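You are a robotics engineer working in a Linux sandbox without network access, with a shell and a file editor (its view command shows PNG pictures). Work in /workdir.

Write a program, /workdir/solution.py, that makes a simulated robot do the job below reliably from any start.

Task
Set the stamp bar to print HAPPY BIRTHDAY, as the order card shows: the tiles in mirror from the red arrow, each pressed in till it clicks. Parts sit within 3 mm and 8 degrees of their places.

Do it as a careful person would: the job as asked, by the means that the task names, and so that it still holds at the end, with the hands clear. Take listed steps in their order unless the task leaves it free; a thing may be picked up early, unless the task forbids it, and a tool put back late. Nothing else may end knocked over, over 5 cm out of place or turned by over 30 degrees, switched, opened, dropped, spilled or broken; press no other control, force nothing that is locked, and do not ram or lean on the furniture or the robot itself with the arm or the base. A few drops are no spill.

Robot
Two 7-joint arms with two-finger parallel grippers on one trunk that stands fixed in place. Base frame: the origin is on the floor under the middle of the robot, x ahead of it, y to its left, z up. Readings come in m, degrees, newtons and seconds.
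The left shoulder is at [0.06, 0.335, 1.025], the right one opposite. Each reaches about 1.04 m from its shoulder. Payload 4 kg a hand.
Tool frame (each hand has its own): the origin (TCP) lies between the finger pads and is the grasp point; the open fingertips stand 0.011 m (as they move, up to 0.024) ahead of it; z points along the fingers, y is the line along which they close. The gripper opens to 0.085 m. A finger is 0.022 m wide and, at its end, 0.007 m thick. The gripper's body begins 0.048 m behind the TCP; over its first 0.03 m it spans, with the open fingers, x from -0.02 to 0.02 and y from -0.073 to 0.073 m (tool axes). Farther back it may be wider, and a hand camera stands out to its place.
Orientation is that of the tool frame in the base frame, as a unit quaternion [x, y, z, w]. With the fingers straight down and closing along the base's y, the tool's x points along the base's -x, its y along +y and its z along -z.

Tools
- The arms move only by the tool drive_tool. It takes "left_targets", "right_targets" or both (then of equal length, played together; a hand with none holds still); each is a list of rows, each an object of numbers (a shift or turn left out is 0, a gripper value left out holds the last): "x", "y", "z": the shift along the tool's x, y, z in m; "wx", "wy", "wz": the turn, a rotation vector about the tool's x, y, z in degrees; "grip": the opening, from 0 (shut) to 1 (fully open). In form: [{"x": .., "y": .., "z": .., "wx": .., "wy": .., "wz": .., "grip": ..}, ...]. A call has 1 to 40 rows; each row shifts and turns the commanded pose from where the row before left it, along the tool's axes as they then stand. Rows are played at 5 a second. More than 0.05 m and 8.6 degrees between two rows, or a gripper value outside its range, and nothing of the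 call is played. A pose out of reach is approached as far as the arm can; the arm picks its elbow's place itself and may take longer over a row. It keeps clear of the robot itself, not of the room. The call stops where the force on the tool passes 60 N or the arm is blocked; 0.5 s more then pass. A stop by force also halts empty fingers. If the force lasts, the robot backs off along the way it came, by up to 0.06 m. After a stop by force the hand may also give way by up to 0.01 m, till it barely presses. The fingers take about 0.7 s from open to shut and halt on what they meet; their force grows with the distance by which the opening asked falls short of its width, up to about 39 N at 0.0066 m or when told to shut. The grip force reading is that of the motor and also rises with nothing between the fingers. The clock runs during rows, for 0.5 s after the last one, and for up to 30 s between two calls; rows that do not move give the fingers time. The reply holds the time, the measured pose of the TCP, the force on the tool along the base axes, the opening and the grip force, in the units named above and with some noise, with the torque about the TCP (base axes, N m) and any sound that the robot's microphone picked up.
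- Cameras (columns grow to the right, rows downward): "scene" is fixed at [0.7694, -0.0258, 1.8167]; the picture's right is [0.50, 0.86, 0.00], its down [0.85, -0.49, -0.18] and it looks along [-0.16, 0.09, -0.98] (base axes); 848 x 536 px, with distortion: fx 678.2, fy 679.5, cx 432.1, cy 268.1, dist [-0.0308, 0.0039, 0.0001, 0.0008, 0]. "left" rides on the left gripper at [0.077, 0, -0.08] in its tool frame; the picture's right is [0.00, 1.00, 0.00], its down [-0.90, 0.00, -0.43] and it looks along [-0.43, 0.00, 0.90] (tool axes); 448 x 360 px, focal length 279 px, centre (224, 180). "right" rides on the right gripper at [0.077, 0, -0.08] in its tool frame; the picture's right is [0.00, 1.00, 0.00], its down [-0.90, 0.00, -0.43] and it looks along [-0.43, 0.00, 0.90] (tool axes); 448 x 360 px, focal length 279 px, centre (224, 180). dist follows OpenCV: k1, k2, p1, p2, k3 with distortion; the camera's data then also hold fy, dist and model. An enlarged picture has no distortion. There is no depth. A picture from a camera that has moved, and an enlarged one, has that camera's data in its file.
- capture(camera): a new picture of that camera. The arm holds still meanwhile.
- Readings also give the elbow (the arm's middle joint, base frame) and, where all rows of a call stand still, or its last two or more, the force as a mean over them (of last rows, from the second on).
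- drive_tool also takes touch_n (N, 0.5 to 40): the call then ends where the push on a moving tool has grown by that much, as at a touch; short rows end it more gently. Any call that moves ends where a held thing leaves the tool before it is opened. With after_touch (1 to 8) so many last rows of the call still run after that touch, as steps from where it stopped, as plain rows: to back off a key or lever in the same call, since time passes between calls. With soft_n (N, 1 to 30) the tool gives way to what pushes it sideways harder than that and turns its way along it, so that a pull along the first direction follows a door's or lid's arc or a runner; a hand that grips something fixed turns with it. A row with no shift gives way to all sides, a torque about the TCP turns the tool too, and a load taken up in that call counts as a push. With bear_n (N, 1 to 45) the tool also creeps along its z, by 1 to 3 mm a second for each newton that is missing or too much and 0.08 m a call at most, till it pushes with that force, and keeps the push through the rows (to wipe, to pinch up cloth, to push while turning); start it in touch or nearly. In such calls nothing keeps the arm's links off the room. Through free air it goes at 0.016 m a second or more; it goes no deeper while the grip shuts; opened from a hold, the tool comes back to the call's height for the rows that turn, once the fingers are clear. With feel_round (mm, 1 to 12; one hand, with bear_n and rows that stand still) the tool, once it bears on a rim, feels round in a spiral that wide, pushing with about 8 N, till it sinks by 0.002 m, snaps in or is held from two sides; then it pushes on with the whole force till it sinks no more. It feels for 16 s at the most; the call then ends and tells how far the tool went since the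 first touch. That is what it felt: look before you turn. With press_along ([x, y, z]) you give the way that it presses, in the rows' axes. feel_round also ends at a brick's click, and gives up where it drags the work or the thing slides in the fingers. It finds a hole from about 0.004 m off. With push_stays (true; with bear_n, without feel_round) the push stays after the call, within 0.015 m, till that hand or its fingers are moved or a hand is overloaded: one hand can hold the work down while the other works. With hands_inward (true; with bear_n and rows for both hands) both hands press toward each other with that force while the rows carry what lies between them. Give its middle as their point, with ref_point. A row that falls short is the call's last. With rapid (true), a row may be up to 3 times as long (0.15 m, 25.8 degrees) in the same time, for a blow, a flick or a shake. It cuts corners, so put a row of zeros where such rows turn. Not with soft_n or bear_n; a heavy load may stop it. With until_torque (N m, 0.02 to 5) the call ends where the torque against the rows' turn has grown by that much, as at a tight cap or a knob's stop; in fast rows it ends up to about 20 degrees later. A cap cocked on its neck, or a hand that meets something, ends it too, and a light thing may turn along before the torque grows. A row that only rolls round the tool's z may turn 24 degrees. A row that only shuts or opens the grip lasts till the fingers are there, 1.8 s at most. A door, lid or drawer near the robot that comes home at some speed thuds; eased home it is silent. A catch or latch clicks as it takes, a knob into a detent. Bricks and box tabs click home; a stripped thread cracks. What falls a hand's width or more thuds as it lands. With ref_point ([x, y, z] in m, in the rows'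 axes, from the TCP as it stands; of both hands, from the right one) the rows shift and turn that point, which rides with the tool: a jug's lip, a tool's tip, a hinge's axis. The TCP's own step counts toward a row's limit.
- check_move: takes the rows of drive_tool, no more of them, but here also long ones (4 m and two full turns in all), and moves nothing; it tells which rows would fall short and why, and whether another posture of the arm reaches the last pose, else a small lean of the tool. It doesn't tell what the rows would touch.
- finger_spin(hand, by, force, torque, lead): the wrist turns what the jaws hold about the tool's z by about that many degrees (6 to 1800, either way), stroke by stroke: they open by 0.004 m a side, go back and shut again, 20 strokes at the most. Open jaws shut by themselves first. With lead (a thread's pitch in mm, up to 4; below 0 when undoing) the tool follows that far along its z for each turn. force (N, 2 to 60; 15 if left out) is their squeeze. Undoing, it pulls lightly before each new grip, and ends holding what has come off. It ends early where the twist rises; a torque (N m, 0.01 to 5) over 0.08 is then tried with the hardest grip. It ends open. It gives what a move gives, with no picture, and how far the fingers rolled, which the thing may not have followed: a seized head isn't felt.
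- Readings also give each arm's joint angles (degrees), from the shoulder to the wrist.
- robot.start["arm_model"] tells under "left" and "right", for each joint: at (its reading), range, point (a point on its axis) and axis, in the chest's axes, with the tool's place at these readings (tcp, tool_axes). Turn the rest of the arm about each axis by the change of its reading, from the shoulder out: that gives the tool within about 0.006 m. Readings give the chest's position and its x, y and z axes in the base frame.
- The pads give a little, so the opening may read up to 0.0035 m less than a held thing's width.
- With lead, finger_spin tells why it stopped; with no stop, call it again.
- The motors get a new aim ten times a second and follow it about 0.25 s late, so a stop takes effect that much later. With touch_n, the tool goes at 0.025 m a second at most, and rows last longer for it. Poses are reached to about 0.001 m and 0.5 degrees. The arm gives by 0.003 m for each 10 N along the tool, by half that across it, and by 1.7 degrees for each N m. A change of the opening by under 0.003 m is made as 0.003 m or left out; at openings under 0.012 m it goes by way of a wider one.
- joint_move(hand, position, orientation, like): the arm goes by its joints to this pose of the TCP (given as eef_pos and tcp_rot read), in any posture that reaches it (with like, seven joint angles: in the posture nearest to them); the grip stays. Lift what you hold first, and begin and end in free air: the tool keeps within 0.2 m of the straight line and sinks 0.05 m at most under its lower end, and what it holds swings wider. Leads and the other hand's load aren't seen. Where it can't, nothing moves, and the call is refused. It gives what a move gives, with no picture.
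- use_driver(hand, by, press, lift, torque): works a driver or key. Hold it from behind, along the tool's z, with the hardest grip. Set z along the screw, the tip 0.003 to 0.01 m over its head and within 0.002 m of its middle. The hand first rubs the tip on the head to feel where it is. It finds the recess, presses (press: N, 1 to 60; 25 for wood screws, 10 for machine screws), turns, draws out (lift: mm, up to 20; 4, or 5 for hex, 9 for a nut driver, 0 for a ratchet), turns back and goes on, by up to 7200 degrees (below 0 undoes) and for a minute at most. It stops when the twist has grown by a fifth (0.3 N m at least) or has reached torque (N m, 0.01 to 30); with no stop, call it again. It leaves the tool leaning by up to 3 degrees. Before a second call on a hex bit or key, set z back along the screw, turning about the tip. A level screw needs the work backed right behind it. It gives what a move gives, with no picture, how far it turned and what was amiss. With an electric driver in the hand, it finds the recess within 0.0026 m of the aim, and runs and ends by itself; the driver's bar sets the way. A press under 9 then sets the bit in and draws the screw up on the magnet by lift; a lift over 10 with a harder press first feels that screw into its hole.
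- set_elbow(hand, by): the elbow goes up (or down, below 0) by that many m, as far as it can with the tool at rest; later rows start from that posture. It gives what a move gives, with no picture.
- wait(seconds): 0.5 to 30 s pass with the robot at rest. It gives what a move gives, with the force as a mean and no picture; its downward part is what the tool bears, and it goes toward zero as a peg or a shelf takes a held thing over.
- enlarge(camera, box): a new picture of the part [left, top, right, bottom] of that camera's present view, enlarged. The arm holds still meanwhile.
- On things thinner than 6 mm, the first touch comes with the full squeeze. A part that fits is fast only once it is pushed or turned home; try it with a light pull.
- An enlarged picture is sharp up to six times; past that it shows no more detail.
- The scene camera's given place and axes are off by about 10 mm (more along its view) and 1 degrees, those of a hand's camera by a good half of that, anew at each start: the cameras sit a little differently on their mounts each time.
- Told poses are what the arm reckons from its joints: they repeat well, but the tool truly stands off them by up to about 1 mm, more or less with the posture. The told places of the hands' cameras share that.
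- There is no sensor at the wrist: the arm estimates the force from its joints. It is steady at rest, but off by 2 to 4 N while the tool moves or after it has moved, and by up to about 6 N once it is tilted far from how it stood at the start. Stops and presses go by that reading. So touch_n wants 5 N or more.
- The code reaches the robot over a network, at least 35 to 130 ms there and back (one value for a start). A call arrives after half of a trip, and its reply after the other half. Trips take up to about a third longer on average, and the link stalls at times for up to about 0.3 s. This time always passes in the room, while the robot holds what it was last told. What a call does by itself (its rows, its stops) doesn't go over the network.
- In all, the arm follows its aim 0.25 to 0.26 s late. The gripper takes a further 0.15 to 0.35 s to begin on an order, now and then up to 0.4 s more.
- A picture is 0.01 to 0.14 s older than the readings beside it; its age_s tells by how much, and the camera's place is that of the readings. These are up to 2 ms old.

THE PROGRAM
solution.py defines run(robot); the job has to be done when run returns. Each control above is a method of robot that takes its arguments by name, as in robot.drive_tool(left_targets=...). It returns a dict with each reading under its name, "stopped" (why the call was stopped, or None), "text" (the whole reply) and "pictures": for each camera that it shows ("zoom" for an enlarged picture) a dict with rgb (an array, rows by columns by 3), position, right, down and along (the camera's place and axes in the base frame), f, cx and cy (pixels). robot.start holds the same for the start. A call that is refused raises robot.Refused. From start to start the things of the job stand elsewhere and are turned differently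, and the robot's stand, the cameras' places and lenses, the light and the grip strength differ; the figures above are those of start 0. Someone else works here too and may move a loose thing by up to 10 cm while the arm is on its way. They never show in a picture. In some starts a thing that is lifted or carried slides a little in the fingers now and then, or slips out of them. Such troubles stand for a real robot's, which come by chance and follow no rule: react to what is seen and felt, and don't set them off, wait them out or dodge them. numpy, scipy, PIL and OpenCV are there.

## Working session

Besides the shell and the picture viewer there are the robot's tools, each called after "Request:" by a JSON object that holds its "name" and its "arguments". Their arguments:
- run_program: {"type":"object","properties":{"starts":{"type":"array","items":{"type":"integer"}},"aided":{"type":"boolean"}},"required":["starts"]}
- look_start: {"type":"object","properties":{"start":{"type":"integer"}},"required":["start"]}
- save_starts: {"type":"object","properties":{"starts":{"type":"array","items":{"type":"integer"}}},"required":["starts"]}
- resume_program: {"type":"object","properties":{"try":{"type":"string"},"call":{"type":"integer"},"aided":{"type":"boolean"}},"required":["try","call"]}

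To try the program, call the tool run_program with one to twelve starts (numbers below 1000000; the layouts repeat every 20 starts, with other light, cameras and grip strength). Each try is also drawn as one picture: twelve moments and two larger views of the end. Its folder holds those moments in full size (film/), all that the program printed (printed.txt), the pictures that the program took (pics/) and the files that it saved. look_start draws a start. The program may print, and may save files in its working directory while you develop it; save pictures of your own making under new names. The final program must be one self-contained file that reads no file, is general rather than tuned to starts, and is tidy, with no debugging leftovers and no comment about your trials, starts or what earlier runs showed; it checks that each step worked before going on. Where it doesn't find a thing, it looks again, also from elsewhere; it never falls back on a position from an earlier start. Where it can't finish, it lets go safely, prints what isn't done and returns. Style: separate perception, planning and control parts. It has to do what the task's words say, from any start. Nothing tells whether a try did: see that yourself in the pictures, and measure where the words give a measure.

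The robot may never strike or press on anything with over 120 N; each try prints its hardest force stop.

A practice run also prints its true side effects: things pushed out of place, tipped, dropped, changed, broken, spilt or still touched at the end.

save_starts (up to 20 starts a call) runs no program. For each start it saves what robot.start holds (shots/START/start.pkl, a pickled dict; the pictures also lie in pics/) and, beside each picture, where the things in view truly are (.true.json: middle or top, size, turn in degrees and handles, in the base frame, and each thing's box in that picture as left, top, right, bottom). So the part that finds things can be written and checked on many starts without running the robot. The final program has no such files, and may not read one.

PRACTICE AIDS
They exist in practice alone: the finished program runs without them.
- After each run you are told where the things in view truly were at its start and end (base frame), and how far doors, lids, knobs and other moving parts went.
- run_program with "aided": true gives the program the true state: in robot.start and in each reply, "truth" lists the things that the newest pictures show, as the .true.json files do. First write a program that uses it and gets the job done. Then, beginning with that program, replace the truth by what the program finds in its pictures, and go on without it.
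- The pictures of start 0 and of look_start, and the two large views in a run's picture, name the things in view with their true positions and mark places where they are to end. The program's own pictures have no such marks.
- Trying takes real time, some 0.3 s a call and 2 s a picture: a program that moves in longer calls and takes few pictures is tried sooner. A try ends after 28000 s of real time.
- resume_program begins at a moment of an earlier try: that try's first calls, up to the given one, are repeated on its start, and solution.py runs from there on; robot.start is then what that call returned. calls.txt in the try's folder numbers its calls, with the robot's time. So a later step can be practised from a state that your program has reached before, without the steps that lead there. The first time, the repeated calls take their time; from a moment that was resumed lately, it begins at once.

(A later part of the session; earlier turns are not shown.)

```bash
cd /workdir; cat src/13_cloud.py src/14_table.py src/20_arm.py
```

```text
# =============================================================================
# Perception: whatever else stands on the table
# =============================================================================

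def stereo_points(view, partners):
    """Points on the edges in a wide view, in its camera's frame, by sweeping level planes.

    The partners are taken a few centimetres away, one sideways and one ahead.
    """
    def detail(v):
        grey = np.log(cv2.GaussianBlur(v.rgb.astype(np.float32).mean(axis=2), (0, 0), 0.7) + 20.0)
        return grey - cv2.GaussianBlur(grey, (0, 0), 2.5)

    free = clear_of_fingers().astype(np.float32)
    own, others = detail(view), [np.dstack([detail(p), free]) for p in partners]
    drop = 1.0 / np.linspace(1.0 / (view.eye[2] + 0.3), 1.0 / 0.12, 160)
    energy = cv2.blur(own * own, (5, 5))
    costs = np.empty((len(drop),) + own.shape, np.float32)
    for k, z in enumerate(view.eye[2] - drop):
        plane = pose_of([0.0, 0.0, z])
        back = np.linalg.inv(view.homography(plane))
        total = 0.0
        for partner, image in zip(partners, others):
            warped = cv2.warpPerspective(image, partner.homography(plane) @ back, tuple(view.size),
                                         flags=cv2.INTER_LINEAR | cv2.WARP_INVERSE_MAP)
            cost = np.minimum(cv2.blur((warped[..., 0] - own) ** 2, (5, 5)) / (energy + 2e-4), 1.5)
            total = total + np.where(warped[..., 1] > 0.99, cost, 0.6)
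        costs[k] = total / len(partners)
    rows, columns = np.nonzero((np.abs(own) > 0.03) & (energy > 0.03 ** 2) & (free > 0))
    curves = costs[:, rows, columns].T
    best = curves.argmin(axis=1)
    inner = np.clip(best, 1, len(drop) - 2)
    a, b, c = (curves[np.arange(len(best)), inner + k] for k in (-1, 0, 1))
    rival = np.where(np.abs(np.arange(len(drop)) - best[:, None]) > 4, curves, np.inf).min(axis=1)
    sure = (best == inner) & (b < 0.36) & (rival > 1.5 * b + 0.08)
    index = inner + 0.5 * (a - c) / np.maximum(a + c - 2.0 * b, 1e-6)
    heights = view.eye[2] - 1.0 / np.interp(index, np.arange(len(drop)), 1.0 / drop)
    points = view.at_height(np.column_stack([columns, rows])[sure], heights[sure, None])
    points = points[(np.linalg.norm(points - view.eye, axis=1) < 0.75) & (points[:, 2] > TABLE_Z - 0.04)]
    return carry(inverse(view.pose), points)


def thinned(points, size):
    """One point, the mean, for each cube of that size."""
    _, which, count = np.unique(np.floor(points / size).astype(int), axis=0, return_inverse=True, return_counts=True)
    return np.column_stack([np.bincount(which.ravel(), column) for column in points.T]) / count[:, None]


def merge_scans(scans, agreement):
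    """The points of (view, points) scans that a scan from elsewhere bears out, or that lie thick."""
    clouds = []
    for view, points in scans:
        cloud = carry(view.pose, points)
        near = ((cloud[:, :2] > WORK_AREA[0] - 0.1) & (cloud[:, :2] < WORK_AREA[1] + 0.15)).all(axis=1)
        clouds.append(cloud[near])
    trees = [cKDTree(cloud) for cloud in clouds]
    kept = []
    for k, cloud in enumerate(clouds):
        votes = sum(np.isfinite(tree.query(cloud, k=[3], distance_upper_bound=agreement)[0][:, 0])
                    for j, tree in enumerate(trees) if j != k)
        dense = trees[k].query_ball_point(cloud, 0.01, return_length=True)
        kept.append(cloud[dense >= np.where(votes > 0, 8, 36)])
    return thinned(np.concatenate(kept), 0.004)


def with_tall_things_filled_in(cloud, table_z):
    """Tall things show only in part from above, so each is taken for a full column."""
    heights = cloud[:, 2] - table_z
    low, tall, middling = cloud[heights <= 0.14], cloud[heights > 0.14], cloud[heights > 0.045, :2]
    tall = tall[cKDTree(tall[:, :2]).query_ball_point(tall[:, :2], 0.05, return_length=True) >= 20]
    if not len(tall):
        return low
    around = 0.012 * np.array([about(Z, turn)[:2, 0] for turn in range(0, 360, 60)])
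    base = [middling[cKDTree(tall[:, :2]).query(middling)[0] < 0.04], (tall[:, None, :2] + around).reshape(-1, 2)]
    base = thinned(np.vstack(base), 0.012)
    levels = np.linspace(table_z + 0.02, max(np.percentile(tall[:, 2], 98) + 0.01, table_z + 0.28), 18)
    return np.vstack([low, *(np.column_stack([base, np.full(len(base), z)]) for z in levels)])


TILE_POINTS = np.vstack([box_edge_samples(box, 3.0 * MM)[:, 0] for box in (TILE_BODY, TILE_FOOT, TILE_RELIEF)])
BAR_POINTS = np.array(list(itertools.product(np.linspace(*BAR_BOX[:, 0], 87), np.linspace(*BAR_BOX[:, 1], 7), [0.0])))


@dataclass
class Table:
    """What is known of the table and of the things on it."""
    z: float = TABLE_Z
    bar: np.ndarray = None
    filled: set = field(default_factory=set)
    tiles: list = field(default_factory=list)          # the loose ones
    cloud: np.ndarray = None                           # edge points of everything else
    phantoms: list = field(default_factory=list)       # sightings that a closer look did not bear out

    def seat(self, slot):
        return self.bar @ seat_in_bar(slot)

    def set_tiles(self):
        return [Tile(self.seat(slot), TEXT[slot]) for slot in self.filled]

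    def drop_points(self, pose, box):
        self.cloud = self.cloud[box_distance(box, carry(inverse(pose), self.cloud)) > 14 * MM]

    def note_tile(self, tile):
        """Enters a sighting in place of the earlier ones of that tile, unless it only shows less of the same."""
        known = self.tile_at(tile.middle)
        if known and known.letter and not tile.letter and np.linalg.norm(known.middle - tile.middle) < 0.007:
            return
        if all(np.linalg.norm(tile.middle - other.middle) > 0.012 for other in self.set_tiles()):
            self.tiles = [t for t in self.tiles if np.linalg.norm(t.middle - tile.middle) > 0.015] + [tile]
            for box in (TILE_BODY, TILE_FOOT):
                self.drop_points(tile.pose, box)

    def is_phantom(self, tile):
        alike = [np.linalg.norm(tile.middle - t.middle) < 0.008 and tile.letter == t.letter for t in self.phantoms]
        return sum(alike) >= 2

    def sits_in(self, tile, slot):
        """Whether the tile stands in its slot and only wants pressing."""
        distance, angle = gap_between(tile.pose, self.seat(slot))
        if TEXT[slot] in HALF_TURN_ALIKE:
            angle = min(angle, 180.0 - angle)
        return tile.letter == TEXT[slot] and distance < 3.7 * MM and angle < 8.0 and tile.tilt < 8.0

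    def doubtful_tiles(self):
        """Loose tiles that may turn out to bear another letter than is known of them."""
        known = [tile.letter for tile in self.tiles + self.set_tiles()]
        return [tile for tile in self.tiles if tile.letter is None or not tile.checked and (
            tile.quality < 1.0 or known.count(tile.letter) > max(TEXT.count(tile.letter), 1))]

    def tile_at(self, point):
        near = [t for t in self.tiles if np.linalg.norm(t.middle - point) < 0.016]
        return min(near, key=lambda t: np.linalg.norm(t.middle - point), default=None)

    def forget(self, tile):
        self.tiles = [t for t in self.tiles if t is not tile]

    def shows_flat(self, point):
        """Whether the survey found only flat things, such as the card's print, round the point."""
        heights = self.cloud[np.linalg.norm(self.cloud[:, :2] - point[:2], axis=1) < 0.01, 2] - self.z
        heights = heights[heights < 0.06]
        return len(heights) >= 5 and np.percentile(heights, 80) < 0.013

    def known_points(self, without=None, with_bar=True):
        """Points on the tiles and the bar."""
        tiles = [t for t in self.tiles if t is not without] + (self.set_tiles() if with_bar else [])
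        bar = carry(self.bar, BAR_POINTS if with_bar else BAR_POINTS[:0])
        return np.vstack([bar, *(carry(t.pose, TILE_POINTS) for t in tiles)])

    def unexplained(self, spots):
        """The spots that no tile with a known letter accounts for."""
        known = np.reshape([t.middle for t in self.tiles + self.set_tiles() if t.letter], (-1, 3))
        return spots[~(np.linalg.norm(spots[:, None] - known, axis=2) < 0.021).any(axis=1)]


# =============================================================================
# Planning: where an arm reaches and where it has room
# =============================================================================

SHOULDER = np.array([0.06, 0.335, 1.025])      # the left one
UPPER_ARM, FOREARM, WRIST_TO_TCP = 0.421, 0.314, 0.310
ROW_SHIFT, ROW_TURN = 0.046, 8.0
TRAVEL_ROOM = 0.020                            # kept on the way, beyond each part's own margin
FAR = 0.03                                     # more room than this is of no interest


def posture(side, tools, swivel=30.0):
    """For tool poses: wrist, elbow, the wrist's bend and its roll. swivel swings the elbow outward."""
    shoulder = SHOULDER * [1.0, side, 1.0]
    wrist = tools[..., :3, 3] - WRIST_TO_TCP * tools[..., :3, 2]
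    span = np.linalg.norm(wrist - shoulder, axis=-1, keepdims=True)
    line = (wrist - shoulder) / span
    up = unit(Z - line * line[..., 2:])
    swing = np.cos(np.radians(swivel)) * up + np.sin(np.radians(swivel)) * side * np.cross(up, line)
    along = np.minimum((span ** 2 + UPPER_ARM ** 2 - FOREARM ** 2) / (2.0 * span), UPPER_ARM)
    elbow = shoulder + along * line + np.sqrt(UPPER_ARM ** 2 - along ** 2) * swing
    x, y, z = np.einsum("...i,...ij->j...", unit(wrist - elbow), tools[..., :3, :3])
    return wrist, elbow, np.degrees(np.arccos(np.clip(z, -1.0, 1.0))), np.degrees(np.arctan2(-y, x))


def tilt_of(tools):
    return np.degrees(np.arccos(np.clip(-tools[..., 2, 2], -1.0, 1.0)))


def strain(side, tools, roll_limit=162.0):
    """A cost that grows as tool poses near the end of the arm's reach; infinite beyond it."""
    wrist, _, bend, roll = posture(side, tools)
    span = np.linalg.norm(wrist - SHOULDER * [1.0, side, 1.0], axis=-1)
    spare = np.stack([(0.728 - span) / 0.035, (span - 0.30) / 0.06, (113.0 - bend) / 8.0, (bend - 18.0) / 20.0,
                      (roll_limit - np.abs(roll)) / 20.0, (wrist[..., 0] - 0.17) / 0.06,
                      (0.45 + side * wrist[..., 1]) / 0.1, (64.0 - tilt_of(tools)) / 5.0])
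    return np.where(spare.min(axis=0) > 0.0, 3.0 * (np.clip(1.0 - spare, 0.0, 1.0) ** 2).sum(axis=0), np.inf)


def bodies_of_hand(opening, held=None):
    """The hand's parts as (pose in the tool's frame, box, rounding, margin wanted); the fingers come first."""
    half = opening / 2.0 / MM
    rows = []
    for way in (1.0, -1.0):
        rows += [([-8.5, way * (half + 2.5), -16], [8.5, way * (half + 4.5), 21], 2.5, 0),
                 ([-7.5, way * half, -20], [7.5, way * (half + 13), 16], 0, 0)]
    rows += [([-15, -half - 33, -50], [15, half + 33, -18], 0, 4),          # knuckles
             ([-20, -68, -95], [20, 68, -48], 0, 6),                        # palm
             ([30, -22, -125], [100, 22, -72], 0, 8),                       # camera
             ([-55, -16, -127], [-30, 16, -78], 0, 8),
             ([30, -47, -171], [76, 47, -137], 0, 8),
             ([0, 0, -290], [0, 0, -115], 42, 8),                           # wrist
             ([0, 0, -310], [0, 0, -310], 56, 8)]
    bodies = [(np.eye(4), np.sort([a, b], axis=0) * MM, rounding * MM, margin * MM) for a, b, rounding, margin in rows]
    return bodies + [(held, box, 0.0, 0.0) for box in (TILE_BODY, TILE_FOOT) if held is not None]


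class Obstacles:
    """The table, and points on everything that stands on it."""

    def __init__(self, table, without=None, with_bar=True):
        known, rough = table.known_points(without, with_bar), table.cloud[table.cloud[:, 2] > table.z + 7 * MM]
        heights = rough[:, 2] - table.z
        rough[heights < 0.016, 2] = np.minimum(rough[heights < 0.016, 2], table.z + 0.012)
        doubt = np.select([heights < 0.016, heights < 0.045], [7 * MM, 4 * MM], 0.0)    # stereo swells low things
        self.points, self.doubt = np.vstack([known, rough]), np.append(np.zeros(len(known)), doubt)
        self.floor, self.tree = table.z, cKDTree(self.points)

    def gaps(self, poses, box, rounding):
        """Least distance to a rounded box at each of the poses, as far as that is of interest."""
        gaps = (poses[:, 2, :3] @ corners(box).T).min(axis=1) + poses[:, 2, 3] - self.floor
        middles = poses[:, :3, :3] @ box.mean(axis=0) + poses[:, :3, 3]
        radius = np.linalg.norm(box[1] - box[0]) / 2.0 + rounding + FAR + 0.01
        for k, near in enumerate(self.tree.query_ball_point(middles, radius)):
            if near:
                local = (self.points[near] - poses[k, :3, 3]) @ poses[k, :3, :3]
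                gaps[k] = min(gaps[k], (box_distance(box, local) + self.doubt[near]).min())
        return gaps - rounding

    def room(self, side, tools, bodies):
        """Least room beyond its margin that any of the bodies or the forearm has, at each tool pose."""
        tools = np.reshape(tools, (-1, 4, 4))
        rooms = [self.gaps(tools @ pose, box, rounding) - margin for pose, box, rounding, margin in bodies]
        for swivel in (10.0, 60.0):
            wrist, elbow, _, _ = posture(side, tools, swivel)
            forearm = wrist + np.linspace(0.1, 1.0, 8)[:, None, None] * (elbow - wrist)
            rooms.append(self.tree.query(forearm, distance_upper_bound=0.1)[0].min(axis=0) - 0.055)
        return np.minimum(np.min(rooms, axis=0), FAR)


def lean_and_yaw(tool):
    """Tool axes as a turn about the vertical, and a lean (a rotation vector) that follows it."""
    lean = unit(np.cross(-Z, tool[:3, 2])) * np.radians(tilt_of(tool))
    upright = rotation(-lean) @ tool[:3, :3]
    return lean, np.degrees(np.arctan2(-upright[1, 0], -upright[0, 0]))


def leg(start, goal, extra_turns=0, fineness=1.0):
    """Tool poses, a row or less apart, along the straight way to the goal."""
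    (lean, yaw), (last_lean, last_yaw) = lean_and_yaw(start), lean_and_yaw(goal)
    turn = (last_yaw - yaw + 180.0) % 360.0 - 180.0 + 360.0 * extra_turns
    shift = goal[:3, 3] - start[:3, 3]
    swing = np.degrees(np.linalg.norm(last_lean - lean))
    sweep = np.sqrt(turn ** 2 + swing ** 2 + abs(turn) * swing * np.linalg.norm(last_lean + lean) / 2.0)
    count = max(1, int(np.ceil(fineness * max(np.linalg.norm(shift) / ROW_SHIFT, sweep / ROW_TURN))))
    return [pose_of(start[:3, 3] + s * shift, rotation(lean + s * (last_lean - lean)) @ fingers_down(yaw + s * turn))
            for s in np.arange(1, count + 1) / count]


def backed(tool, distance):
    return shifted(tool, -distance * tool[:3, 2])


def via_points(start, goal, floor, wary):
    """Ever more roundabout ways: each as the poses before its main leg and those after it.

    The first wary of them, the lowest, are left out for all but short moves.
    """
    def raised(tool, z):
        return shifted(tool, max(z - tool[2, 3], 0.0) * Z)

    heights = floor + np.array([0.085, 0.11, 0.14, 0.18, 0.23, 0.28, 0.33])
    plain = [([], [])] + [([raised(start, height)], [raised(goal, height)]) for height in heights]
    yield from plain[min(wary, 6) if gap_between(start, goal)[0] > 0.1 else 0:]
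    chance = np.random.default_rng(0)
    for _ in range(150):
        ends = []
        for tool in (start, goal):
            near = backed(tool, chance.uniform(0.0, 0.1))
            place = near[:3, 3] + chance.uniform([-0.16, -0.12, 0.0], [0.04, 0.12, 0.14])
            ends.append([near, pose_of(place, fingers_down(lean_and_yaw(tool)[1]))][:chance.integers(3)])
        yield ends[0], ends[1][::-1]


def routes(side, start, roll, goal, obstacles, bodies, wary=0):
    """Clear ways to the goal, each a list of tool poses a row apart; roll is the wrist's at the start."""
    def path(before, after, turns, fineness):
        stops = [start, *before, *after, goal]
        return [pose for k, (a, b) in enumerate(zip(stops, stops[1:])) if not np.allclose(a, b)
                for pose in leg(a, b, turns if k == len(before) else 0, fineness)] or [goal]

    def reachable(tools):
        rolls = np.unwrap([roll, *posture(side, tools)[3]], period=360.0)
        stuck = ~np.isfinite(strain(side, np.array([start, *tools]), np.inf))
        return (np.abs(rolls).max() < max(172.0, np.abs(rolls[:2]).max() + 4.0) and abs(rolls[-1]) < 180.0
                and not stuck[np.argmin(stuck):].any())

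    ends = obstacles.room(side, [start, goal], bodies)
    for before, after in via_points(start, goal, obstacles.floor, wary):
        for turns in (0, -1, 1):
            if reachable(np.array(path(before, after, turns, 1.0))):
                tools = np.array(path(before, after, turns, 3.0))
                apart = np.linalg.norm(tools[:, None, :3, 3] - [start[:3, 3], goal[:3, 3]], axis=2)
                wanted = np.minimum((ends + 0.2 * apart).min(axis=1) - 1.5 * MM, TRAVEL_ROOM)
                if (obstacles.room(side, tools, bodies) >= wanted).all():
                    yield path(before, after, turns, 1.0)
                break
```

```bash
cd /workdir; cat src/21_grasps.py src/30_control.py
```

```text
# =============================================================================
# Planning: how to take a tile and where to put it
# =============================================================================

READY = 0.038                                  # the hand waits this far short of a tile
LIFT = 0.012                                   # a tile is first lifted straight up by this
HOVER = 0.040                                  # and is looked at this far over its place
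FINGER_PLAY = 0.009                            # opening beyond a tile's width
PAD_OUTLINE = np.array([[side * x, 0.0, z] for side in (-1, 1)
                        for x, z in [(8.5, 23.5), (10.3, 22.8)] + [(11.0, z) for z in range(21, -6, -2)]]) * MM


@dataclass(eq=False)
class Grasp:
    tool: np.ndarray            # the tool's pose in the tile's frame
    width: float
    cost: float = 0.0
    square: bool = True         # whether the pads lie flat on two of the tile's faces

    @property
    def opening(self):
        return self.width + FINGER_PLAY

    @property
    def bodies(self):
        """The hand's parts with the tile held."""
        return bodies_of_hand(self.width, inverse(self.tool))


@functools.cache
def all_grasps():
    """Grips across the tile's length and width, from all round, at several depths and offsets."""
    grasps = []
    for closing, pitch, depth, offset in itertools.product(
            (Y, -Y, X, -X), range(-180, 180, 10), (2.5, 0.5, -1.5), (0.0, -2.5, 2.5, -4.5, 4.5)):
        along = about(closing, pitch) @ -Z
        tip = TILE_BODY.mean(axis=0) + (depth * along + offset * np.cross(closing, Z)) * MM
        tool = pose_of(tip - FINGERTIP * along, np.column_stack([np.cross(closing, along), closing, along]))
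        cost = 0.09 * (2.5 - depth) ** 2 + 0.04 * offset ** 2
        grasps.append(Grasp(tool, 2.0 * np.abs(closing) @ TILE_BODY[1], cost))
    return grasps


def rough_grasps(tile):
    """Grips from any side, however the tile is turned: good enough to bring it out of a tight place."""
    grasps = []
    for yaw, pitch in itertools.product(range(0, 360, 12), range(-60, 61, 6)):
        axes = tile.pose[:3, :3].T @ fingers_down(yaw, pitch)
        tool = pose_of(TILE_BODY.mean(axis=0) - (FINGERTIP - 2.0 * MM) * axes[:, 2], axes)
        skew = np.degrees(np.arccos(min(np.abs(axes[:, 1]).max(), 1.0)))
        grasps.append(Grasp(tool, np.ptp(corners(TILE_BODY) @ axes[:, 1]), skew / 15.0, square=False))
    return grasps


def seating_cost(tools, slot, filled, leeway=0.0):
    """Cost of holding a tile so (tool poses in the seat's frame) to set it; infinite if the pads are in the way.

    A pad that reaches past the tile's side comes down on the tile next to it.
    """
    pads = np.einsum("nij,pj->npi", tools[:, :3, :3], PAD_OUTLINE) + tools[:, None, :3, 3]
    ways = [way for way in (1, -1) if slot - way in filled]
    low_x = np.where(pads[..., 2] < MM, pads[..., 0], 0.0)
    reach = np.max([0.0 * low_x] + [way * low_x for way in ways], axis=(0, 2))
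    overhang = np.maximum(reach - (11.2 if len(ways) == 2 else 10.3) * MM, 0.0)
    depth = -pads[..., 2].min(axis=1)
    costs = (tilt_of(tools) / 16.0) ** 2 + 6.0 * overhang / MM + (len(ways) == 2) * np.maximum(depth / MM - 5.0, 0.0)
    fits = (np.abs(tools[:, 1, 1]) > 0.9) & (tilt_of(tools) < 36.0) & (overhang <= leeway)
    return np.where(fits & (depth < -TILE_BODY[0, 2] - 2 * MM + 2 * leeway), costs, np.inf)


def approach(tool):
    """The poses that the hand passes in taking a tile, or in putting it down."""
    lifted = shifted(tool, LIFT * Z)
    return np.array([tool, backed(tool, READY / 2), backed(tool, READY), lifted, backed(lifted, READY - LIFT)])


def hovering(tool, over_bar):
    """Where a held tile is looked at before it goes down. Over the bar, the hand stands aside to show the slot."""
    return shifted(tool, HOVER * Z - (0.028 * unit(tool[:3, 0] * [1.0, 1.0, 0.0]) if over_bar else 0.0))


def wriggle(tool):
    """Poses that work a tile's foot through the slot's bevelled mouth, which catches on a straight push."""
    heights = [6.5, 5.5, 4.5, 3.5] + [2.5] * 9
    circling = [1.3 * about(Z, 60.0 * k)[:, 0] + height * Z for k, height in enumerate(heights)]
    return [shifted(tool, step * MM) for step in [8.0 * Z, *circling, 2.5 * Z]]


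def crowding(side, tools, opening, obstacles, for_fingers=None):
    """A cost that grows as the hand comes near other things; infinite if it would strike them."""
    bodies = bodies_of_hand(opening)
    fingers = (for_fingers or obstacles).room(side, tools, bodies[:4]).min()
    rest = obstacles.room(side, tools, bodies[4:]).min()
    if fingers < -1.0 * MM or rest < 0.0:
        return np.inf
    return 4.0 * np.exp(-fingers / (2.5 * MM)) + 6.0 * (1.0 - rest / FAR) ** 3


def blindness(tool, point, obstacles):
    """A cost for a tool pose from which something may hide the point from the hand's camera."""
    eye = carry(tool, LENS_PLACE)
    sight = point + unit(eye - point) * np.linspace(0.05, np.linalg.norm(eye - point), 12)[:, None]
    return 5.0 * (obstacles.tree.query(sight)[0].min() < 0.014)


def effort(side, tools):
    return strain(side, tools) + (tilt_of(tools) / 32.0) ** 2


@dataclass(eq=False)
class Goal:
    """A place for a tile: a slot, or a free spot on the table."""
    pose: np.ndarray            # in the bar's frame for a slot, else in the base frame
    slot: int = None
    cost: float = 0.0

    def place(self, table):
        return self.pose if self.slot is None else table.bar @ self.pose


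@dataclass
class Plan:
    side: float
    grasp: Grasp
    goal: Goal
    cost: float


def slot_goals(slot):
    turns = (0.0, 180.0) if TEXT[slot] in HALF_TURN_ALIKE else (0.0,)
    return [Goal(seat_in_bar(slot) @ pose_of(axes=about(Z, turn)), slot) for turn in turns]


def free_spots(table, tile, count=14):
    """(place, cost) of bare spots that lie between known things, and so are on the table."""
    known, heights = table.known_points(without=tile), table.cloud[:, 2] - table.z
    near = np.vstack([known, table.cloud[heights > 0.0]])
    hull = ConvexHull(near[np.linalg.norm(near - table.bar[:3, 3], axis=1) < 0.5, :2]).equations
    spots = np.array(list(itertools.product(*(np.arange(low, high, 0.012) for low, high in WORK_AREA.T))))
    spots = spots[(spots @ hull[:, :2].T + hull[:, 2] < -0.04).all(axis=1)]

    def distance_to(points):
        return cKDTree(points[:, :2]).query(spots)[0]

    solid = distance_to(np.vstack([known, table.cloud[heights > 0.02]]))
    high = distance_to(table.cloud[heights > 0.05])
    around = cKDTree(table.cloud[:, :2]).query_ball_point(spots, 0.024)
    costs = (np.clip((0.055 - solid) / 0.015, 0.0, None) ** 2 + np.clip((0.15 - high) / 0.035, 0.0, None) ** 2
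             + [np.clip(heights[some] / 0.008 - 0.4, 0.0, 1.0).sum() / 12.0 for some in around]
             + 5.0 * np.linalg.norm(spots - table.bar[:2, 3], axis=1)
             + 30.0 * np.clip(spots[:, 0] - table.bar[0, 3] - 0.1, 0.0, None))
    costs[(solid < 0.033) | (high < 0.06)] = np.inf
    chosen = []
    for k in np.argsort(costs):
        if len(chosen) < count and costs[k] < 12.0 and all(np.linalg.norm(spots[k] - s) > 0.04 for s, _ in chosen):
            chosen.append((spots[k], costs[k]))
    return chosen


def resting_goals(table, tile, stances):
    """Ways to set a tile down on the table in one of the stances, which are (axes, cost)."""
    def resting(spot, axes):
        pose = pose_of([*spot, 0.0], axes)
        return shifted(pose, (table.z - lowest_point(pose)) * Z)

    return [Goal(resting(spot, about(Z, yaw) @ axes), None, cost + extra)
            for spot, cost in free_spots(table, tile) for axes, extra in stances for yaw in range(0, 360, 30)]


def parking_goals(table, tile, slot):
    """Ways to set a tile down so that it is a step nearer to its slot."""
    stances = [(np.eye(3), 8.0)] + [(about(Y, turn), 25.0) for turn in (-90.0, 90.0) if tile.tilt > 100.0]
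    goals = resting_goals(table, tile, stances)
    if slot is None or not goals:
        return goals
    tools = np.array([g.tool for g in all_grasps() if g.cost < 0.6])
    seating = seating_cost(tools, slot, table.filled)
    tools, seating = tools[np.isfinite(seating)], seating[np.isfinite(seating)]
    poses = np.array([goal.pose for goal in goals])
    onward = np.min([effort(side, poses[:, None] @ tools) + effort(side, table.seat(slot) @ tools) + seating
                     for side in SIDES], axis=(0, 2))
    for goal, cost in zip(goals, onward):
        goal.cost += cost if goal.cost < 25.0 else 0.0
    return [goal for goal in goals if np.isfinite(goal.cost)]


class Planner:
    """Chooses hand, grasp and goal for one tile."""

    def __init__(self, table, tile, slot, barred=()):
        self.table, self.tile, self.slot, self.barred = table, tile, slot, barred
        self.obstacles = Obstacles(table, without=tile)
        self.beside_bar = Obstacles(table, without=tile, with_bar=False)

    def hand_costs(self, side, tools):
        """effort, plus a dear price near poses at which that hand has already failed."""
        costs = effort(side, tools)
        for other_side, pose in self.barred:
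            near = np.linalg.norm(tools[..., :3, 3] - pose[:3, 3], axis=-1) < 0.02
            alike = np.einsum("...ij,ij", tools[..., :3, :3], pose[:3, :3]) > 1.0 + 2.0 * np.cos(np.radians(15.0))
            costs = costs + 12.0 * (near & alike) * (side == other_side)
        return costs

    def placing_costs(self, side, grasps, goals, leeway=0.0):
        """Costs, by grasp and goal, of all but the crowding at the goal."""
        tools = np.array([grasp.tool for grasp in grasps])
        costs = self.hand_costs(side, np.array([goal.place(self.table) for goal in goals]) @ tools[:, None])
        for k, goal in enumerate(goals):
            costs[:, k] += goal.cost
            if goal.slot is not None:
                in_seat = inverse(seat_in_bar(goal.slot)) @ goal.pose @ tools
                costs[:, k] += seating_cost(in_seat, goal.slot, self.table.filled, leeway)
        return costs

    def crowding_at(self, side, grasp, goal):
        tool = goal.place(self.table) @ grasp.tool
        tools = [tool, backed(tool, READY), hovering(tool, goal.slot is not None)]
        if not np.isfinite(strain(side, np.array(tools))).all():
            return np.inf
        return crowding(side, tools, grasp.opening, self.obstacles, None if goal.slot is None else self.beside_bar)

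    def cheapest(self, side, grasps, goals, costs, taking, best):
        """The cheapest plan, or best if there is none cheaper; taking gives a grasp's further cost."""
        looked = 0
        for flat in np.argsort(costs, axis=None):
            i, k = np.unravel_index(flat, costs.shape)
            if costs[i, k] >= (best.cost - 0.1 if best else 80.0) or looked > 150:
                break
            cost = costs[i, k] + taking(side, grasps[i])
            if cost < (best.cost if best else np.inf):
                looked += 1
                cost += self.crowding_at(side, grasps[i], goals[k])
                if cost < (best.cost if best else np.inf):
                    best = Plan(side, grasps[i], goals[k], cost)
        return best

    def options(self, square=True):
        """Ever longer ways to the slot, each as (least cost, grasps, function that lists the goals)."""
        table, tile = self.table, self.tile
        if square and self.slot is not None:
            yield 0.0, all_grasps(), lambda: slot_goals(self.slot)
        if square:
            yield 9.0, all_grasps(), lambda: parking_goals(table, tile, self.slot)
        yield 40.0, rough_grasps(tile), lambda: resting_goals(table, tile, [(tile.pose[:3, :3], 40.0)])

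    def plan(self, hands):
        """The best plan for the tile as it lies, or None. hands: (present tool pose, cost of using it) by side."""
        @functools.cache
        def taking(side, grasp):
            tools = approach(self.tile.pose @ grasp.tool)
            if not np.isfinite(strain(side, tools)).all():
                return np.inf
            return (crowding(side, tools, grasp.opening, self.obstacles)
                    + blindness(tools[2], self.tile.middle, self.obstacles))

        best = None
        for least, grasps, listing in self.options():
            if best and best.cost < least:
                break
            goals, tools = listing(), self.tile.pose @ np.array([grasp.tool for grasp in grasps])
            for side, (present, extra) in hands.items():
                costs = self.hand_costs(side, tools) + [grasp.cost + extra for grasp in grasps]
                costs += np.abs(posture(side, tools)[3] - posture(side, present)[3]) / 300.0
                usable = np.nonzero(np.isfinite(costs))[0]
                if len(usable) and goals:
                    some = [grasps[i] for i in usable]
                    costs = costs[usable, None] + self.placing_costs(side, some, goals)
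                    best = self.cheapest(side, some, goals, costs, taking, best)
        return best

    def plan_held(self, side, grasp):
        """The best goal for the tile as it is held, or None."""
        best = None
        for least, _, listing in self.options(grasp.square):
            if not (best and best.cost < least) and (goals := listing()):
                costs = self.placing_costs(side, [grasp], goals, 2.0 * MM)
                best = self.cheapest(side, [grasp], goals, costs, lambda *_: 0.0, best)
        return best


# =============================================================================
# Control: the hands
# =============================================================================

SURVEY_Z = 1.10
SETTLING_ROWS = 2                              # still rows after a move, so that the next picture is true


class Trouble(Exception):
    """A step did not go as planned; place is where things should be looked at again."""

    def __init__(self, message, place=None):
        super().__init__(message)
        self.place = place


def rows_along(start, path):
    """drive_tool's rows for a list of tool poses."""
    rows = []
    for a, b in zip([start, *path], path):
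        step = inverse(a) @ b
        values = [*step[:3, 3], *np.degrees(rotation_vector(step[:3, :3]))]
        rows.append(dict(zip(("x", "y", "z", "wx", "wy", "wz"), map(float, values))))
    return rows


class Hand:
    """One arm with its gripper and camera."""

    def __init__(self, robot, name):
        self.robot, self.name, self.side = robot, name, SIDES[HANDS.index(name)]
        self.camera = Camera()
        self.offset = np.zeros(3)              # from the pose as read to the pose as the last picture had it
        self.clicks = 0                        # heard so far
        self.note(robot.start)
        first = View(robot.start["pictures"][name], self.camera)
        self.lens, self.focal = pose_of(LENS_PLACE, self.pose[:3, :3].T @ first.told[:3, :3]), first.f

    def note(self, reply):
        def reading(key):
            return reply[f"{self.name}_{key}"]

        self.pose = pose_of(reading("eef_pos") + self.offset, Rotation.from_quat(reading("tcp_rot")).as_matrix())
        self.opening = reading("grip_width")
        self.roll = self.side * reading("joint angles")[6]
        self.clicks += any(word in str(reply.get("heard")) for word in ("snap", "click"))

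    def drive(self, rows, **options):
        reply = self.robot.drive_tool(**{f"{self.name}_targets": rows}, **options)
        self.note(reply)
        if reply["stopped"] and "touch_n" not in options:
            self.note(self.robot.wait(seconds=0.5))        # fingers that have lost a tile shut meanwhile
        return reply["stopped"]

    def follow(self, path, opening=None, **options):
        """Goes through the poses, which are a row apart; tells why it was stopped, if it was."""
        while True:
            path = leg(self.pose, path[0]) + path[1:]
            rows = rows_along(self.pose, path[:40])
            if opening is not None:
                rows[0]["grip"] = float(opening / FULL_OPENING)
            stopped = self.drive(rows, **options)
            if stopped or len(path) <= 40:
                return stopped
            path = path[40:]

    def go(self, path, opening=None):
        """Like follow, where nothing should be in the way."""
        stopped = self.follow(path + path[-1:] * SETTLING_ROWS, opening)
        distance, angle = gap_between(self.pose, path[-1])
        if stopped or distance > 0.015 or angle > 5.0:
            raise Trouble(f"the {self.name} hand did not arrive ({stopped or 'out of reach'})")

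    def move(self, *goals, opening=None):
        """Goes straight from goal to goal."""
        self.go([pose for a, b in zip([self.pose, *goals], goals) for pose in leg(a, b)], opening)

    def feel_toward(self, goal, force):
        """Goes slowly toward the goal; tells whether it touched something."""
        return bool(self.follow(leg(self.pose, goal), touch_n=force))

    def press(self):
        """Pushes straight down, ever harder, until something clicks; tells whether it did."""
        heard = self.clicks
        for depth in (0.020, 0.030, 0.044):    # the arm gives, so depth makes force
            low, eased = shifted(self.pose, -depth * Z), shifted(self.pose, -1.5 * MM * Z)
            if self.follow([low, low, low, eased], touch_n=40.0) or self.clicks > heard:
                break
        return self.clicks > heard

    def can_follow(self, path):
        stride = -(-len(path) // 40)
        rows = rows_along(self.pose, path[::-stride][::-1])
        return "fall short" not in self.robot.check_move(**{f"{self.name}_targets": rows})["text"]

    def grip(self, opening):
        self.drive([{"grip": float(opening / FULL_OPENING)}])

    def let_go(self, opening):
        self.grip(opening)
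        self.follow(leg(self.pose, backed(self.pose, READY)) + [backed(self.pose, READY)] * SETTLING_ROWS)

    def view(self, box=(0.0, 0.0, *PICTURE)):
        picture = self.robot.enlarge(camera=self.name, box=[float(edge) for edge in box])["pictures"]["zoom"]
        view = View(picture, self.camera)
        seen_at = view.told @ inverse(self.lens)
        self.offset = np.clip(self.offset + seen_at[:3, 3] - self.pose[:3, 3], -1.5 * MM, 1.5 * MM)
        self.pose = seen_at
        fingers = bodies_of_hand(self.opening)[:4]
        view.blockers = [(self.pose, grown(box, rounding + 1.3 * MM)) for _, box, rounding, _ in fingers]
        return view

    def aimed_at(self, point, axes, distance):
        """The tool pose with these axes from which the camera sees the point well above the fingers."""
        sight = axes @ self.lens[:3, :3] @ unit(np.array([0.0, -0.2, 1.0]))
        return pose_of(point - distance * sight - axes @ self.lens[:3, 3], axes)

    def zoom_on(self, point, span):
        """An enlarged view that is about span high at the point."""
        local = carry(inverse(self.pose @ self.lens @ self.camera.mount), point)
        depth = max(local[2], 0.02)
        half = PICTURE / 2.0 * np.clip(span * self.focal / depth / PICTURE[1], 1.0 / 6.0, 1.0)
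        middle = np.clip(PICTURE / 2.0 + self.focal * local[:2] / depth, half, PICTURE - half)
        return self.view([*(middle - half), *(middle + half)])


def rest_pose(side):
    return pose_of([0.33, 0.48 * side, SURVEY_Z], fingers_down(180.0))


class Arms:
    """Gets the hands about: both at once high over the table, else one at a time with the other at rest."""

    def __init__(self, robot, table):
        self.robot, self.table = robot, table
        self.hands = [Hand(robot, name) for name in HANDS]
        self.busy = None
        self.wary = 0                          # grows when a way turns out not to be clear

    def move_both(self, goals, unwind=False):
        """Takes both hands straight to their goals, open; unwind brings the wrists to the middle of their range."""
        legs = []
        for hand, goal in zip(self.hands, goals):
            options = [leg(hand.pose, goal, turns) for turns in ((0, -1, 1) if unwind else (0,))]
            legs.append(min(options, key=lambda path: abs(
                np.unwrap([hand.roll, *posture(hand.side, np.array(path))[3]], period=360.0)[-1])))
        count = max(map(len, legs)) + SETTLING_ROWS
        left, right = (rows_along(hand.pose, path + path[-1:] * (count - len(path)))
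                       for hand, path in zip(self.hands, legs))
        left[0]["grip"] = right[0]["grip"] = 1.0
        for k in range(0, count, 40):
            reply = self.robot.drive_tool(left_targets=left[k:k + 40], right_targets=right[k:k + 40])
            for hand in self.hands:
                hand.note(reply)
            if reply["stopped"]:
                raise Trouble(f"the hands were stopped ({reply['stopped']})")

    def rest_both(self, unwind=False):
        self.move_both([rest_pose(side) for side in SIDES], unwind)

    def use(self, side):
        """That hand, with the other one out of its way."""
        if self.busy is not None and self.busy.side != side:
            self.rest()
        self.busy = self.hands[SIDES.index(side)]
        return self.busy

    def rest(self):
        if self.busy is not None:
            self.travel(self.busy, rest_pose(self.busy.side))
            self.busy = None

    def travel(self, hand, goal, opening=None, held=None, then=(), obstacles=None):
        """Takes the hand to the goal by a clear way. then: poses that it must be able to go on to."""
        obstacles = obstacles or Obstacles(self.table)
        bodies = held.bodies if held else bodies_of_hand(max(hand.opening, opening or 0.0))
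        ways = routes(hand.side, hand.pose, hand.roll, goal, obstacles, bodies, self.wary)
        path = next((way for way in itertools.islice(ways, 8) if hand.can_follow(way + list(then))), None)
        if path is None:
            raise Trouble(f"the {hand.name} hand finds no way")
        try:
            hand.go(path, opening)
        except Trouble:
            self.wary += held is None or hand.opening > held.width / 2.0
            raise

    def look_at(self, hand, points, yaws, distance, held=None):
        """Brings the camera to bear on whichever of the points is the easiest, at one of the yaws."""
        obstacles, bodies = Obstacles(self.table), held.bodies if held else bodies_of_hand(hand.opening)
        leans = [np.eye(3)] + [about(about(Z, way) @ X, lean) for way in range(0, 360, 45) for lean in (15, 30)]
        tools = np.array([hand.aimed_at(point, lean @ fingers_down(yaw), distance)
                          for point in points for yaw in yaws for lean in leans])
        costs = effort(hand.side, tools) + (tilt_of(tools @ hand.lens) / 40.0) ** 2
        costs += np.abs(posture(hand.side, tools)[3] - hand.roll) / 300.0
        for k in np.argsort(costs)[:40]:
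            if np.isfinite(costs[k]) and obstacles.room(hand.side, tools[k], bodies)[0] > TRAVEL_ROOM:
                return self.travel(hand, tools[k], held=held, obstacles=obstacles)
        raise Trouble(f"the {hand.name} hand has no place to look from")
```

```bash
cd /workdir; cat src/40_scout.py
```

```text
# =============================================================================
# The job: finding things
# =============================================================================

STATIONS = [(0.34, 0.40, 10), (0.34, 0.16, 10), (0.52, 0.16, 30),       # x, y and pitch of the left hand
            (0.70, 0.16, 25), (0.70, 0.40, 25), (0.52, 0.40, 30)]
SECOND_LOOKS = [([-0.06, 0.0, -0.035], 0.0), ([-0.035, 0.055, -0.035], 1.0),    # shift of the tool, and its cost
                ([-0.035, -0.055, -0.035], 1.0), ([-0.06, 0.0, -0.09], 1.5),
                ([0.0, 0.0, -0.1], 4.0), ([0.03, 0.0, -0.02], 6.0)]


class Scout:
    """Takes the cameras round, and keeps what is known of the table up to date."""

    def __init__(self, arms, table):
        self.arms, self.table = arms, table
        self.outlooks = self.all_outlooks()

    # ---- the first survey

    def survey(self):
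        arms, table = self.arms, self.table
        arms.move_both([pose_of([*hand.pose[:2, 3], SURVEY_Z], hand.pose[:3, :3]) for hand in arms.hands])
        arms.rest_both(unwind=True)
        scans = []
        for shift in (0.0, 0.04, -0.02):
            scans += self.scan(shift)
            table.bar = find_bar([view for view, _ in scans if abs(view.eye[1]) < 0.3], table.z - BAR_BOX[0, 2])
            if table.bar is not None:
                break
        else:
            raise Trouble("the stamp bar is nowhere to be seen")
        table.cloud = with_tall_things_filled_in(merge_scans(scans, 0.012), table.z)
        for k, side in enumerate(SIDES):
            self.calibrate(arms.use(side), [view for view, _ in scans[k::2]])
        arms.rest()
        table.z = table.bar[2, 3] + BAR_BOX[0, 2] - 0.5 * MM
        table.cloud = with_tall_things_filled_in(merge_scans(scans, 0.005), table.z)
        table.drop_points(table.bar, BAR_BOX)
        self.find_tiles(scans)

    def scan(self, shift):
        """Both hands pass over the table; returns their stereo scans, the left hand's and the right's in turn."""
        hands, scans = self.arms.hands, []
        for x, y, pitch in STATIONS:
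            triplets = [[] for _ in hands]
            for ahead, aside in ((0.0, 0.05), (0.045 if x < 0.6 else -0.045, 0.0), (0.0, 0.0)):
                self.arms.move_both([pose_of([x + ahead + shift, side * (y + aside + shift), SURVEY_Z],
                                             fingers_down(180.0, pitch)) for side in SIDES])
                for hand, views in zip(hands, triplets):
                    views.append(hand.view())
            scans += [(view, stereo_points(view, partners)) for *partners, view in triplets]
        for k, hand in enumerate(hands):
            hand.camera.learn_cast([view for view, _ in scans[k::2]])
        self.arms.rest_both()
        return scans

    def calibrate(self, hand, survey_views):
        """Finds how the hand's camera really sits, from views of the bar and a touch on its top."""
        bar = self.table.bar
        sightings = [sighting for view in survey_views if (sighting := sight_bar(view, bar))]
        if sightings:
            bar = calibrate(hand.camera, sightings, bar)
        for tried, (yaw, distance) in enumerate([(180, 0.25), (100, 0.23), (270, 0.25), (330, 0.3), (30, 0.3)]):
            if tried >= 3 and len(sightings) >= 4:
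                break
            try:
                self.arms.look_at(hand, carry(bar, SLOT_X[3:11, None] * X), [hand.side * yaw], distance)
            except Trouble:
                continue
            if sighting := sight_bar(hand.view(), bar):
                sightings.append(sighting)
                bar = calibrate(hand.camera, sightings, bar)
        if len(sightings) < 3:
            raise Trouble(f"the {hand.name} camera does not see the bar well enough")
        self.table.bar = bar
        top = self.touch_bar(hand, sightings)
        self.table.bar = calibrate(hand.camera, sightings, bar, top)

    def touch_bar(self, hand, sightings):
        """A point of the bar's top, felt with the fingertips on its two rails. Adds a close sighting."""
        bar, width, obstacles = self.table.bar, 2.0 * TILE_BODY[1, 1], Obstacles(self.table)
        tools = [bar @ pose_of([x, 0.0, FINGERTIP], fingers_down(yaw)) for x in SLOT_X[2:-2] for yaw in (0.0, 180.0)]
        tool = min(tools, key=lambda tool: effort(hand.side, tool) + np.linalg.norm(tool[:3, 3] - bar[:3, 3])
                   + abs(posture(hand.side, tool)[3] - hand.roll) / 300.0
                   + crowding(hand.side, [backed(tool, 0.025)], width, obstacles))
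        self.arms.travel(hand, backed(tool, 0.025), opening=width, then=[tool])
        pose, found, share = fit_bar([hand.view()], bar)
        if share < 0.72 or gap_between(pose, bar)[0] > 6 * MM:
            return None
        sightings += found
        touched = hand.feel_toward(backed(tool, -0.02), 6.0)
        top = carry(hand.pose, FINGERTIP * Z)
        hand.move(backed(tool, READY))
        return top if touched else None

    def find_tiles(self, scans):
        """Goes back to where the scans were taken, for a closer look at each raised pink spot."""
        hands, table, looked = self.arms.hands, self.table, np.zeros((0, 3))
        for pair in reversed(list(zip(scans[::2], scans[1::2]))):
            spots = [table.unexplained(pink_spots(view, table.z)) for view, _ in pair]
            spots = [np.reshape([spot for spot in own if not table.shows_flat(spot)], (-1, 3)) for own in spots]
            spots = [own[(np.linalg.norm(own[:, None] - looked, axis=2) < 0.03).sum(axis=1) < 2] for own in spots]
            if any(map(len, spots)):
                self.arms.move_both([view.told @ inverse(hand.lens) for hand, (view, _) in zip(hands, pair)])
                for hand, own in zip(hands, spots):
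                    looked = np.vstack([looked, self.read_spots(hand, own, lambda t: table.shows_flat(t.middle))])
        self.arms.rest_both()

    # ---- looking again

    def read_spots(self, hand, spots, is_false):
        """Enlarges the spots one by one and notes the tiles at them; returns the places looked at."""
        places, left = [], self.table.unexplained(spots)
        while len(left):
            place = left[np.linalg.norm(left - left[0], axis=1) < 0.03].mean(axis=0)
            places.append(place)
            for tile in tiles_in(hand.zoom_on(place, 0.10), self.table.z):
                known = self.table.tile_at(tile.middle)
                if (tile.quality > known.quality and not known.checked) if known else not is_false(tile):
                    self.table.note_tile(tile)
            left = self.table.unexplained(left[1:][np.linalg.norm(left[1:] - place, axis=1) > 0.025])
        return np.reshape(places, (-1, 3))

    def look_over(self, place, yaws, distance=0.3):
        """Notes the tiles round a place, as seen at one of the yaws (of the left hand; the right's in mirror)."""
        place = np.append(place[:2], self.table.z + 0.015)
        busy = self.arms.busy
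        hand = self.arms.use(busy.side if busy and busy.side * place[1] > -0.1 else np.copysign(1.0, place[1]))
        self.arms.look_at(hand, [place], [hand.side * yaw for yaw in yaws], distance)
        spots = np.vstack([place, pink_spots(hand.view(), self.table.z)])
        self.read_spots(hand, spots[np.linalg.norm(spots - place, axis=1) < 0.2], self.table.is_phantom)

    def all_outlooks(self):
        """Places all over the table with the yaws to look at them from, round after round."""
        for yaws in itertools.cycle([(0, 20, 340), (100, 80), (270, 250), (180, 200)]):
            for k, y in enumerate((0.48, 0.28, 0.09, -0.09, -0.28, -0.48)):
                for x in (0.38, 0.58, 0.78)[::(-1) ** k]:
                    yield np.array([x, y]), yaws

    def search(self, found, places, looks):
        """Looks round the places from all sides, then further afield, until found() or for so many looks."""
        nearby = [(place, yaws) for place in places for yaws in ((180, 160, 200), (0, 30, 330), (90, 110), (270, 250))]
        for place, yaws in itertools.islice(itertools.chain(nearby, self.outlooks), looks):
            try:
                self.look_over(place, yaws)
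            except Trouble:
                continue
            if found():
                return True
        return False

    def examine(self, hand, tile, grasp):
        """Looks at the tile from two sides, ending ready to take it; returns it as it is now known."""
        table, obstacles = self.table, Obstacles(self.table)
        ready = backed(tile.pose @ grasp.tool, READY)
        asides = [(ready @ pose_of(shift), cost) for shift, cost in SECOND_LOOKS]
        aside, _ = min(asides, key=lambda entry: entry[1] + strain(hand.side, entry[0])
                       + crowding(hand.side, [entry[0]], grasp.opening, obstacles)
                       + blindness(entry[0], tile.middle, obstacles))
        self.arms.travel(hand, aside, grasp.opening, obstacles=obstacles)
        first = hand.zoom_on(tile.middle, 0.095)
        guesses = tiles_in(first, table.z)
        self.arms.travel(hand, ready, then=[tile.pose @ grasp.tool], obstacles=obstacles)
        second = hand.zoom_on(tile.middle, 0.085)
        found = triangulated([first, second], guesses, table.z)
        if not any(np.linalg.norm(t.middle - tile.middle) < 0.016 for t in found):
            found = triangulated([first, second], found + [tile] + tiles_in(second, table.z), table.z)
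        table.forget(tile)
        for other in found:
            table.note_tile(other)
        seen = table.tile_at(tile.middle)
        if seen is None:
            table.phantoms.append(tile)
            raise Trouble("the tile is not where it was", tile.middle)
        return seen

    def follow_bar(self, view, confirm=False):
        """Corrects the bar's pose by a close view; tells whether the bar is about where it was."""
        table = self.table
        for along in (0.0, -5 * MM, 5 * MM):
            pose, found, share = fit_bar([view], table.bar @ pose_of(along * X), table.filled, slack=LEVEL_SLACK)
            if share > 0.72 and (not confirm or bar_confirmed(view, pose, table.filled, found)):
                table.bar = pose
                return True
        return False

    def find_bar_again(self, hand, held=None):
        """Finds the bar after it has been moved."""
        table = self.table
        for yaw in (180, 100, 270, 20):
            try:
                self.arms.look_at(hand, carry(table.bar, SLOT_X[3:8, None] * X), [hand.side * yaw], 0.33, held)
            except Trouble:
                continue
            wide = hand.view()
            if held:
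                wide.hide_tile(hand.pose @ inverse(held.tool))
            bar = self.bar_by_letters(hand, wide) if table.filled else find_bar([wide], table.bar[2, 3])
            if bar is not None:
                table.bar = bar
                table.tiles = [t for t in table.tiles if not any(table.sits_in(t, slot) for slot in table.filled)]
                return
        raise Trouble("the stamp bar is not where it was")

    def bar_by_letters(self, hand, wide):
        table = self.table
        spots, first = pink_spots(wide, table.z + 0.014), table.seat(min(table.filled))[:3, 3]
        spots = spots[np.argsort(np.linalg.norm(spots - first, axis=1))]
        for _ in range(8):
            if not len(spots):
                break
            close = hand.zoom_on(spots[0], 0.11)
            bar = bar_from_tiles(wide, close, tiles_in(close, table.z + 0.012), table.filled, table.bar[2, 3])
            if bar is not None:
                return bar
            spots = spots[np.linalg.norm(spots - spots[0], axis=1) > 0.035]
        return None

    def proofread(self):
        """For each filled slot, how far its tile stands over its seat; None where the right letter is not seen."""
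        table, heights = self.table, dict.fromkeys(self.table.filled)
        for yaws in ((180, 160, 200), (90, 270), (0, 30, 330)):
            for group in np.array_split(np.arange(len(TEXT)), 2):
                slots = [slot for slot in group if slot in heights and heights[slot] is None]
                if slots:
                    heights.update(self.read_slots(slots, yaws))
        return heights

    def read_slots(self, slots, yaws):
        table, heights = self.table, {}
        middle = np.mean([table.seat(slot)[:3, 3] for slot in slots], axis=0)
        hand = self.arms.busy or self.arms.use(np.copysign(1.0, middle[1]))
        try:
            self.arms.look_at(hand, [middle], [hand.side * yaw for yaw in yaws], 0.2)
            if not self.follow_bar(hand.view(), confirm=True):
                self.find_bar_again(hand)
                return heights
        except Trouble:
            return heights
        for some in np.array_split(slots, -(-len(slots) // 4)):
            view = hand.zoom_on(np.mean([table.seat(slot)[:3, 3] for slot in some], axis=0), 0.11)
            self.follow_bar(view)
            heights.update({int(slot): height_in_slot(view, table.seat(slot), TEXT[slot]) for slot in some})
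        return heights
```

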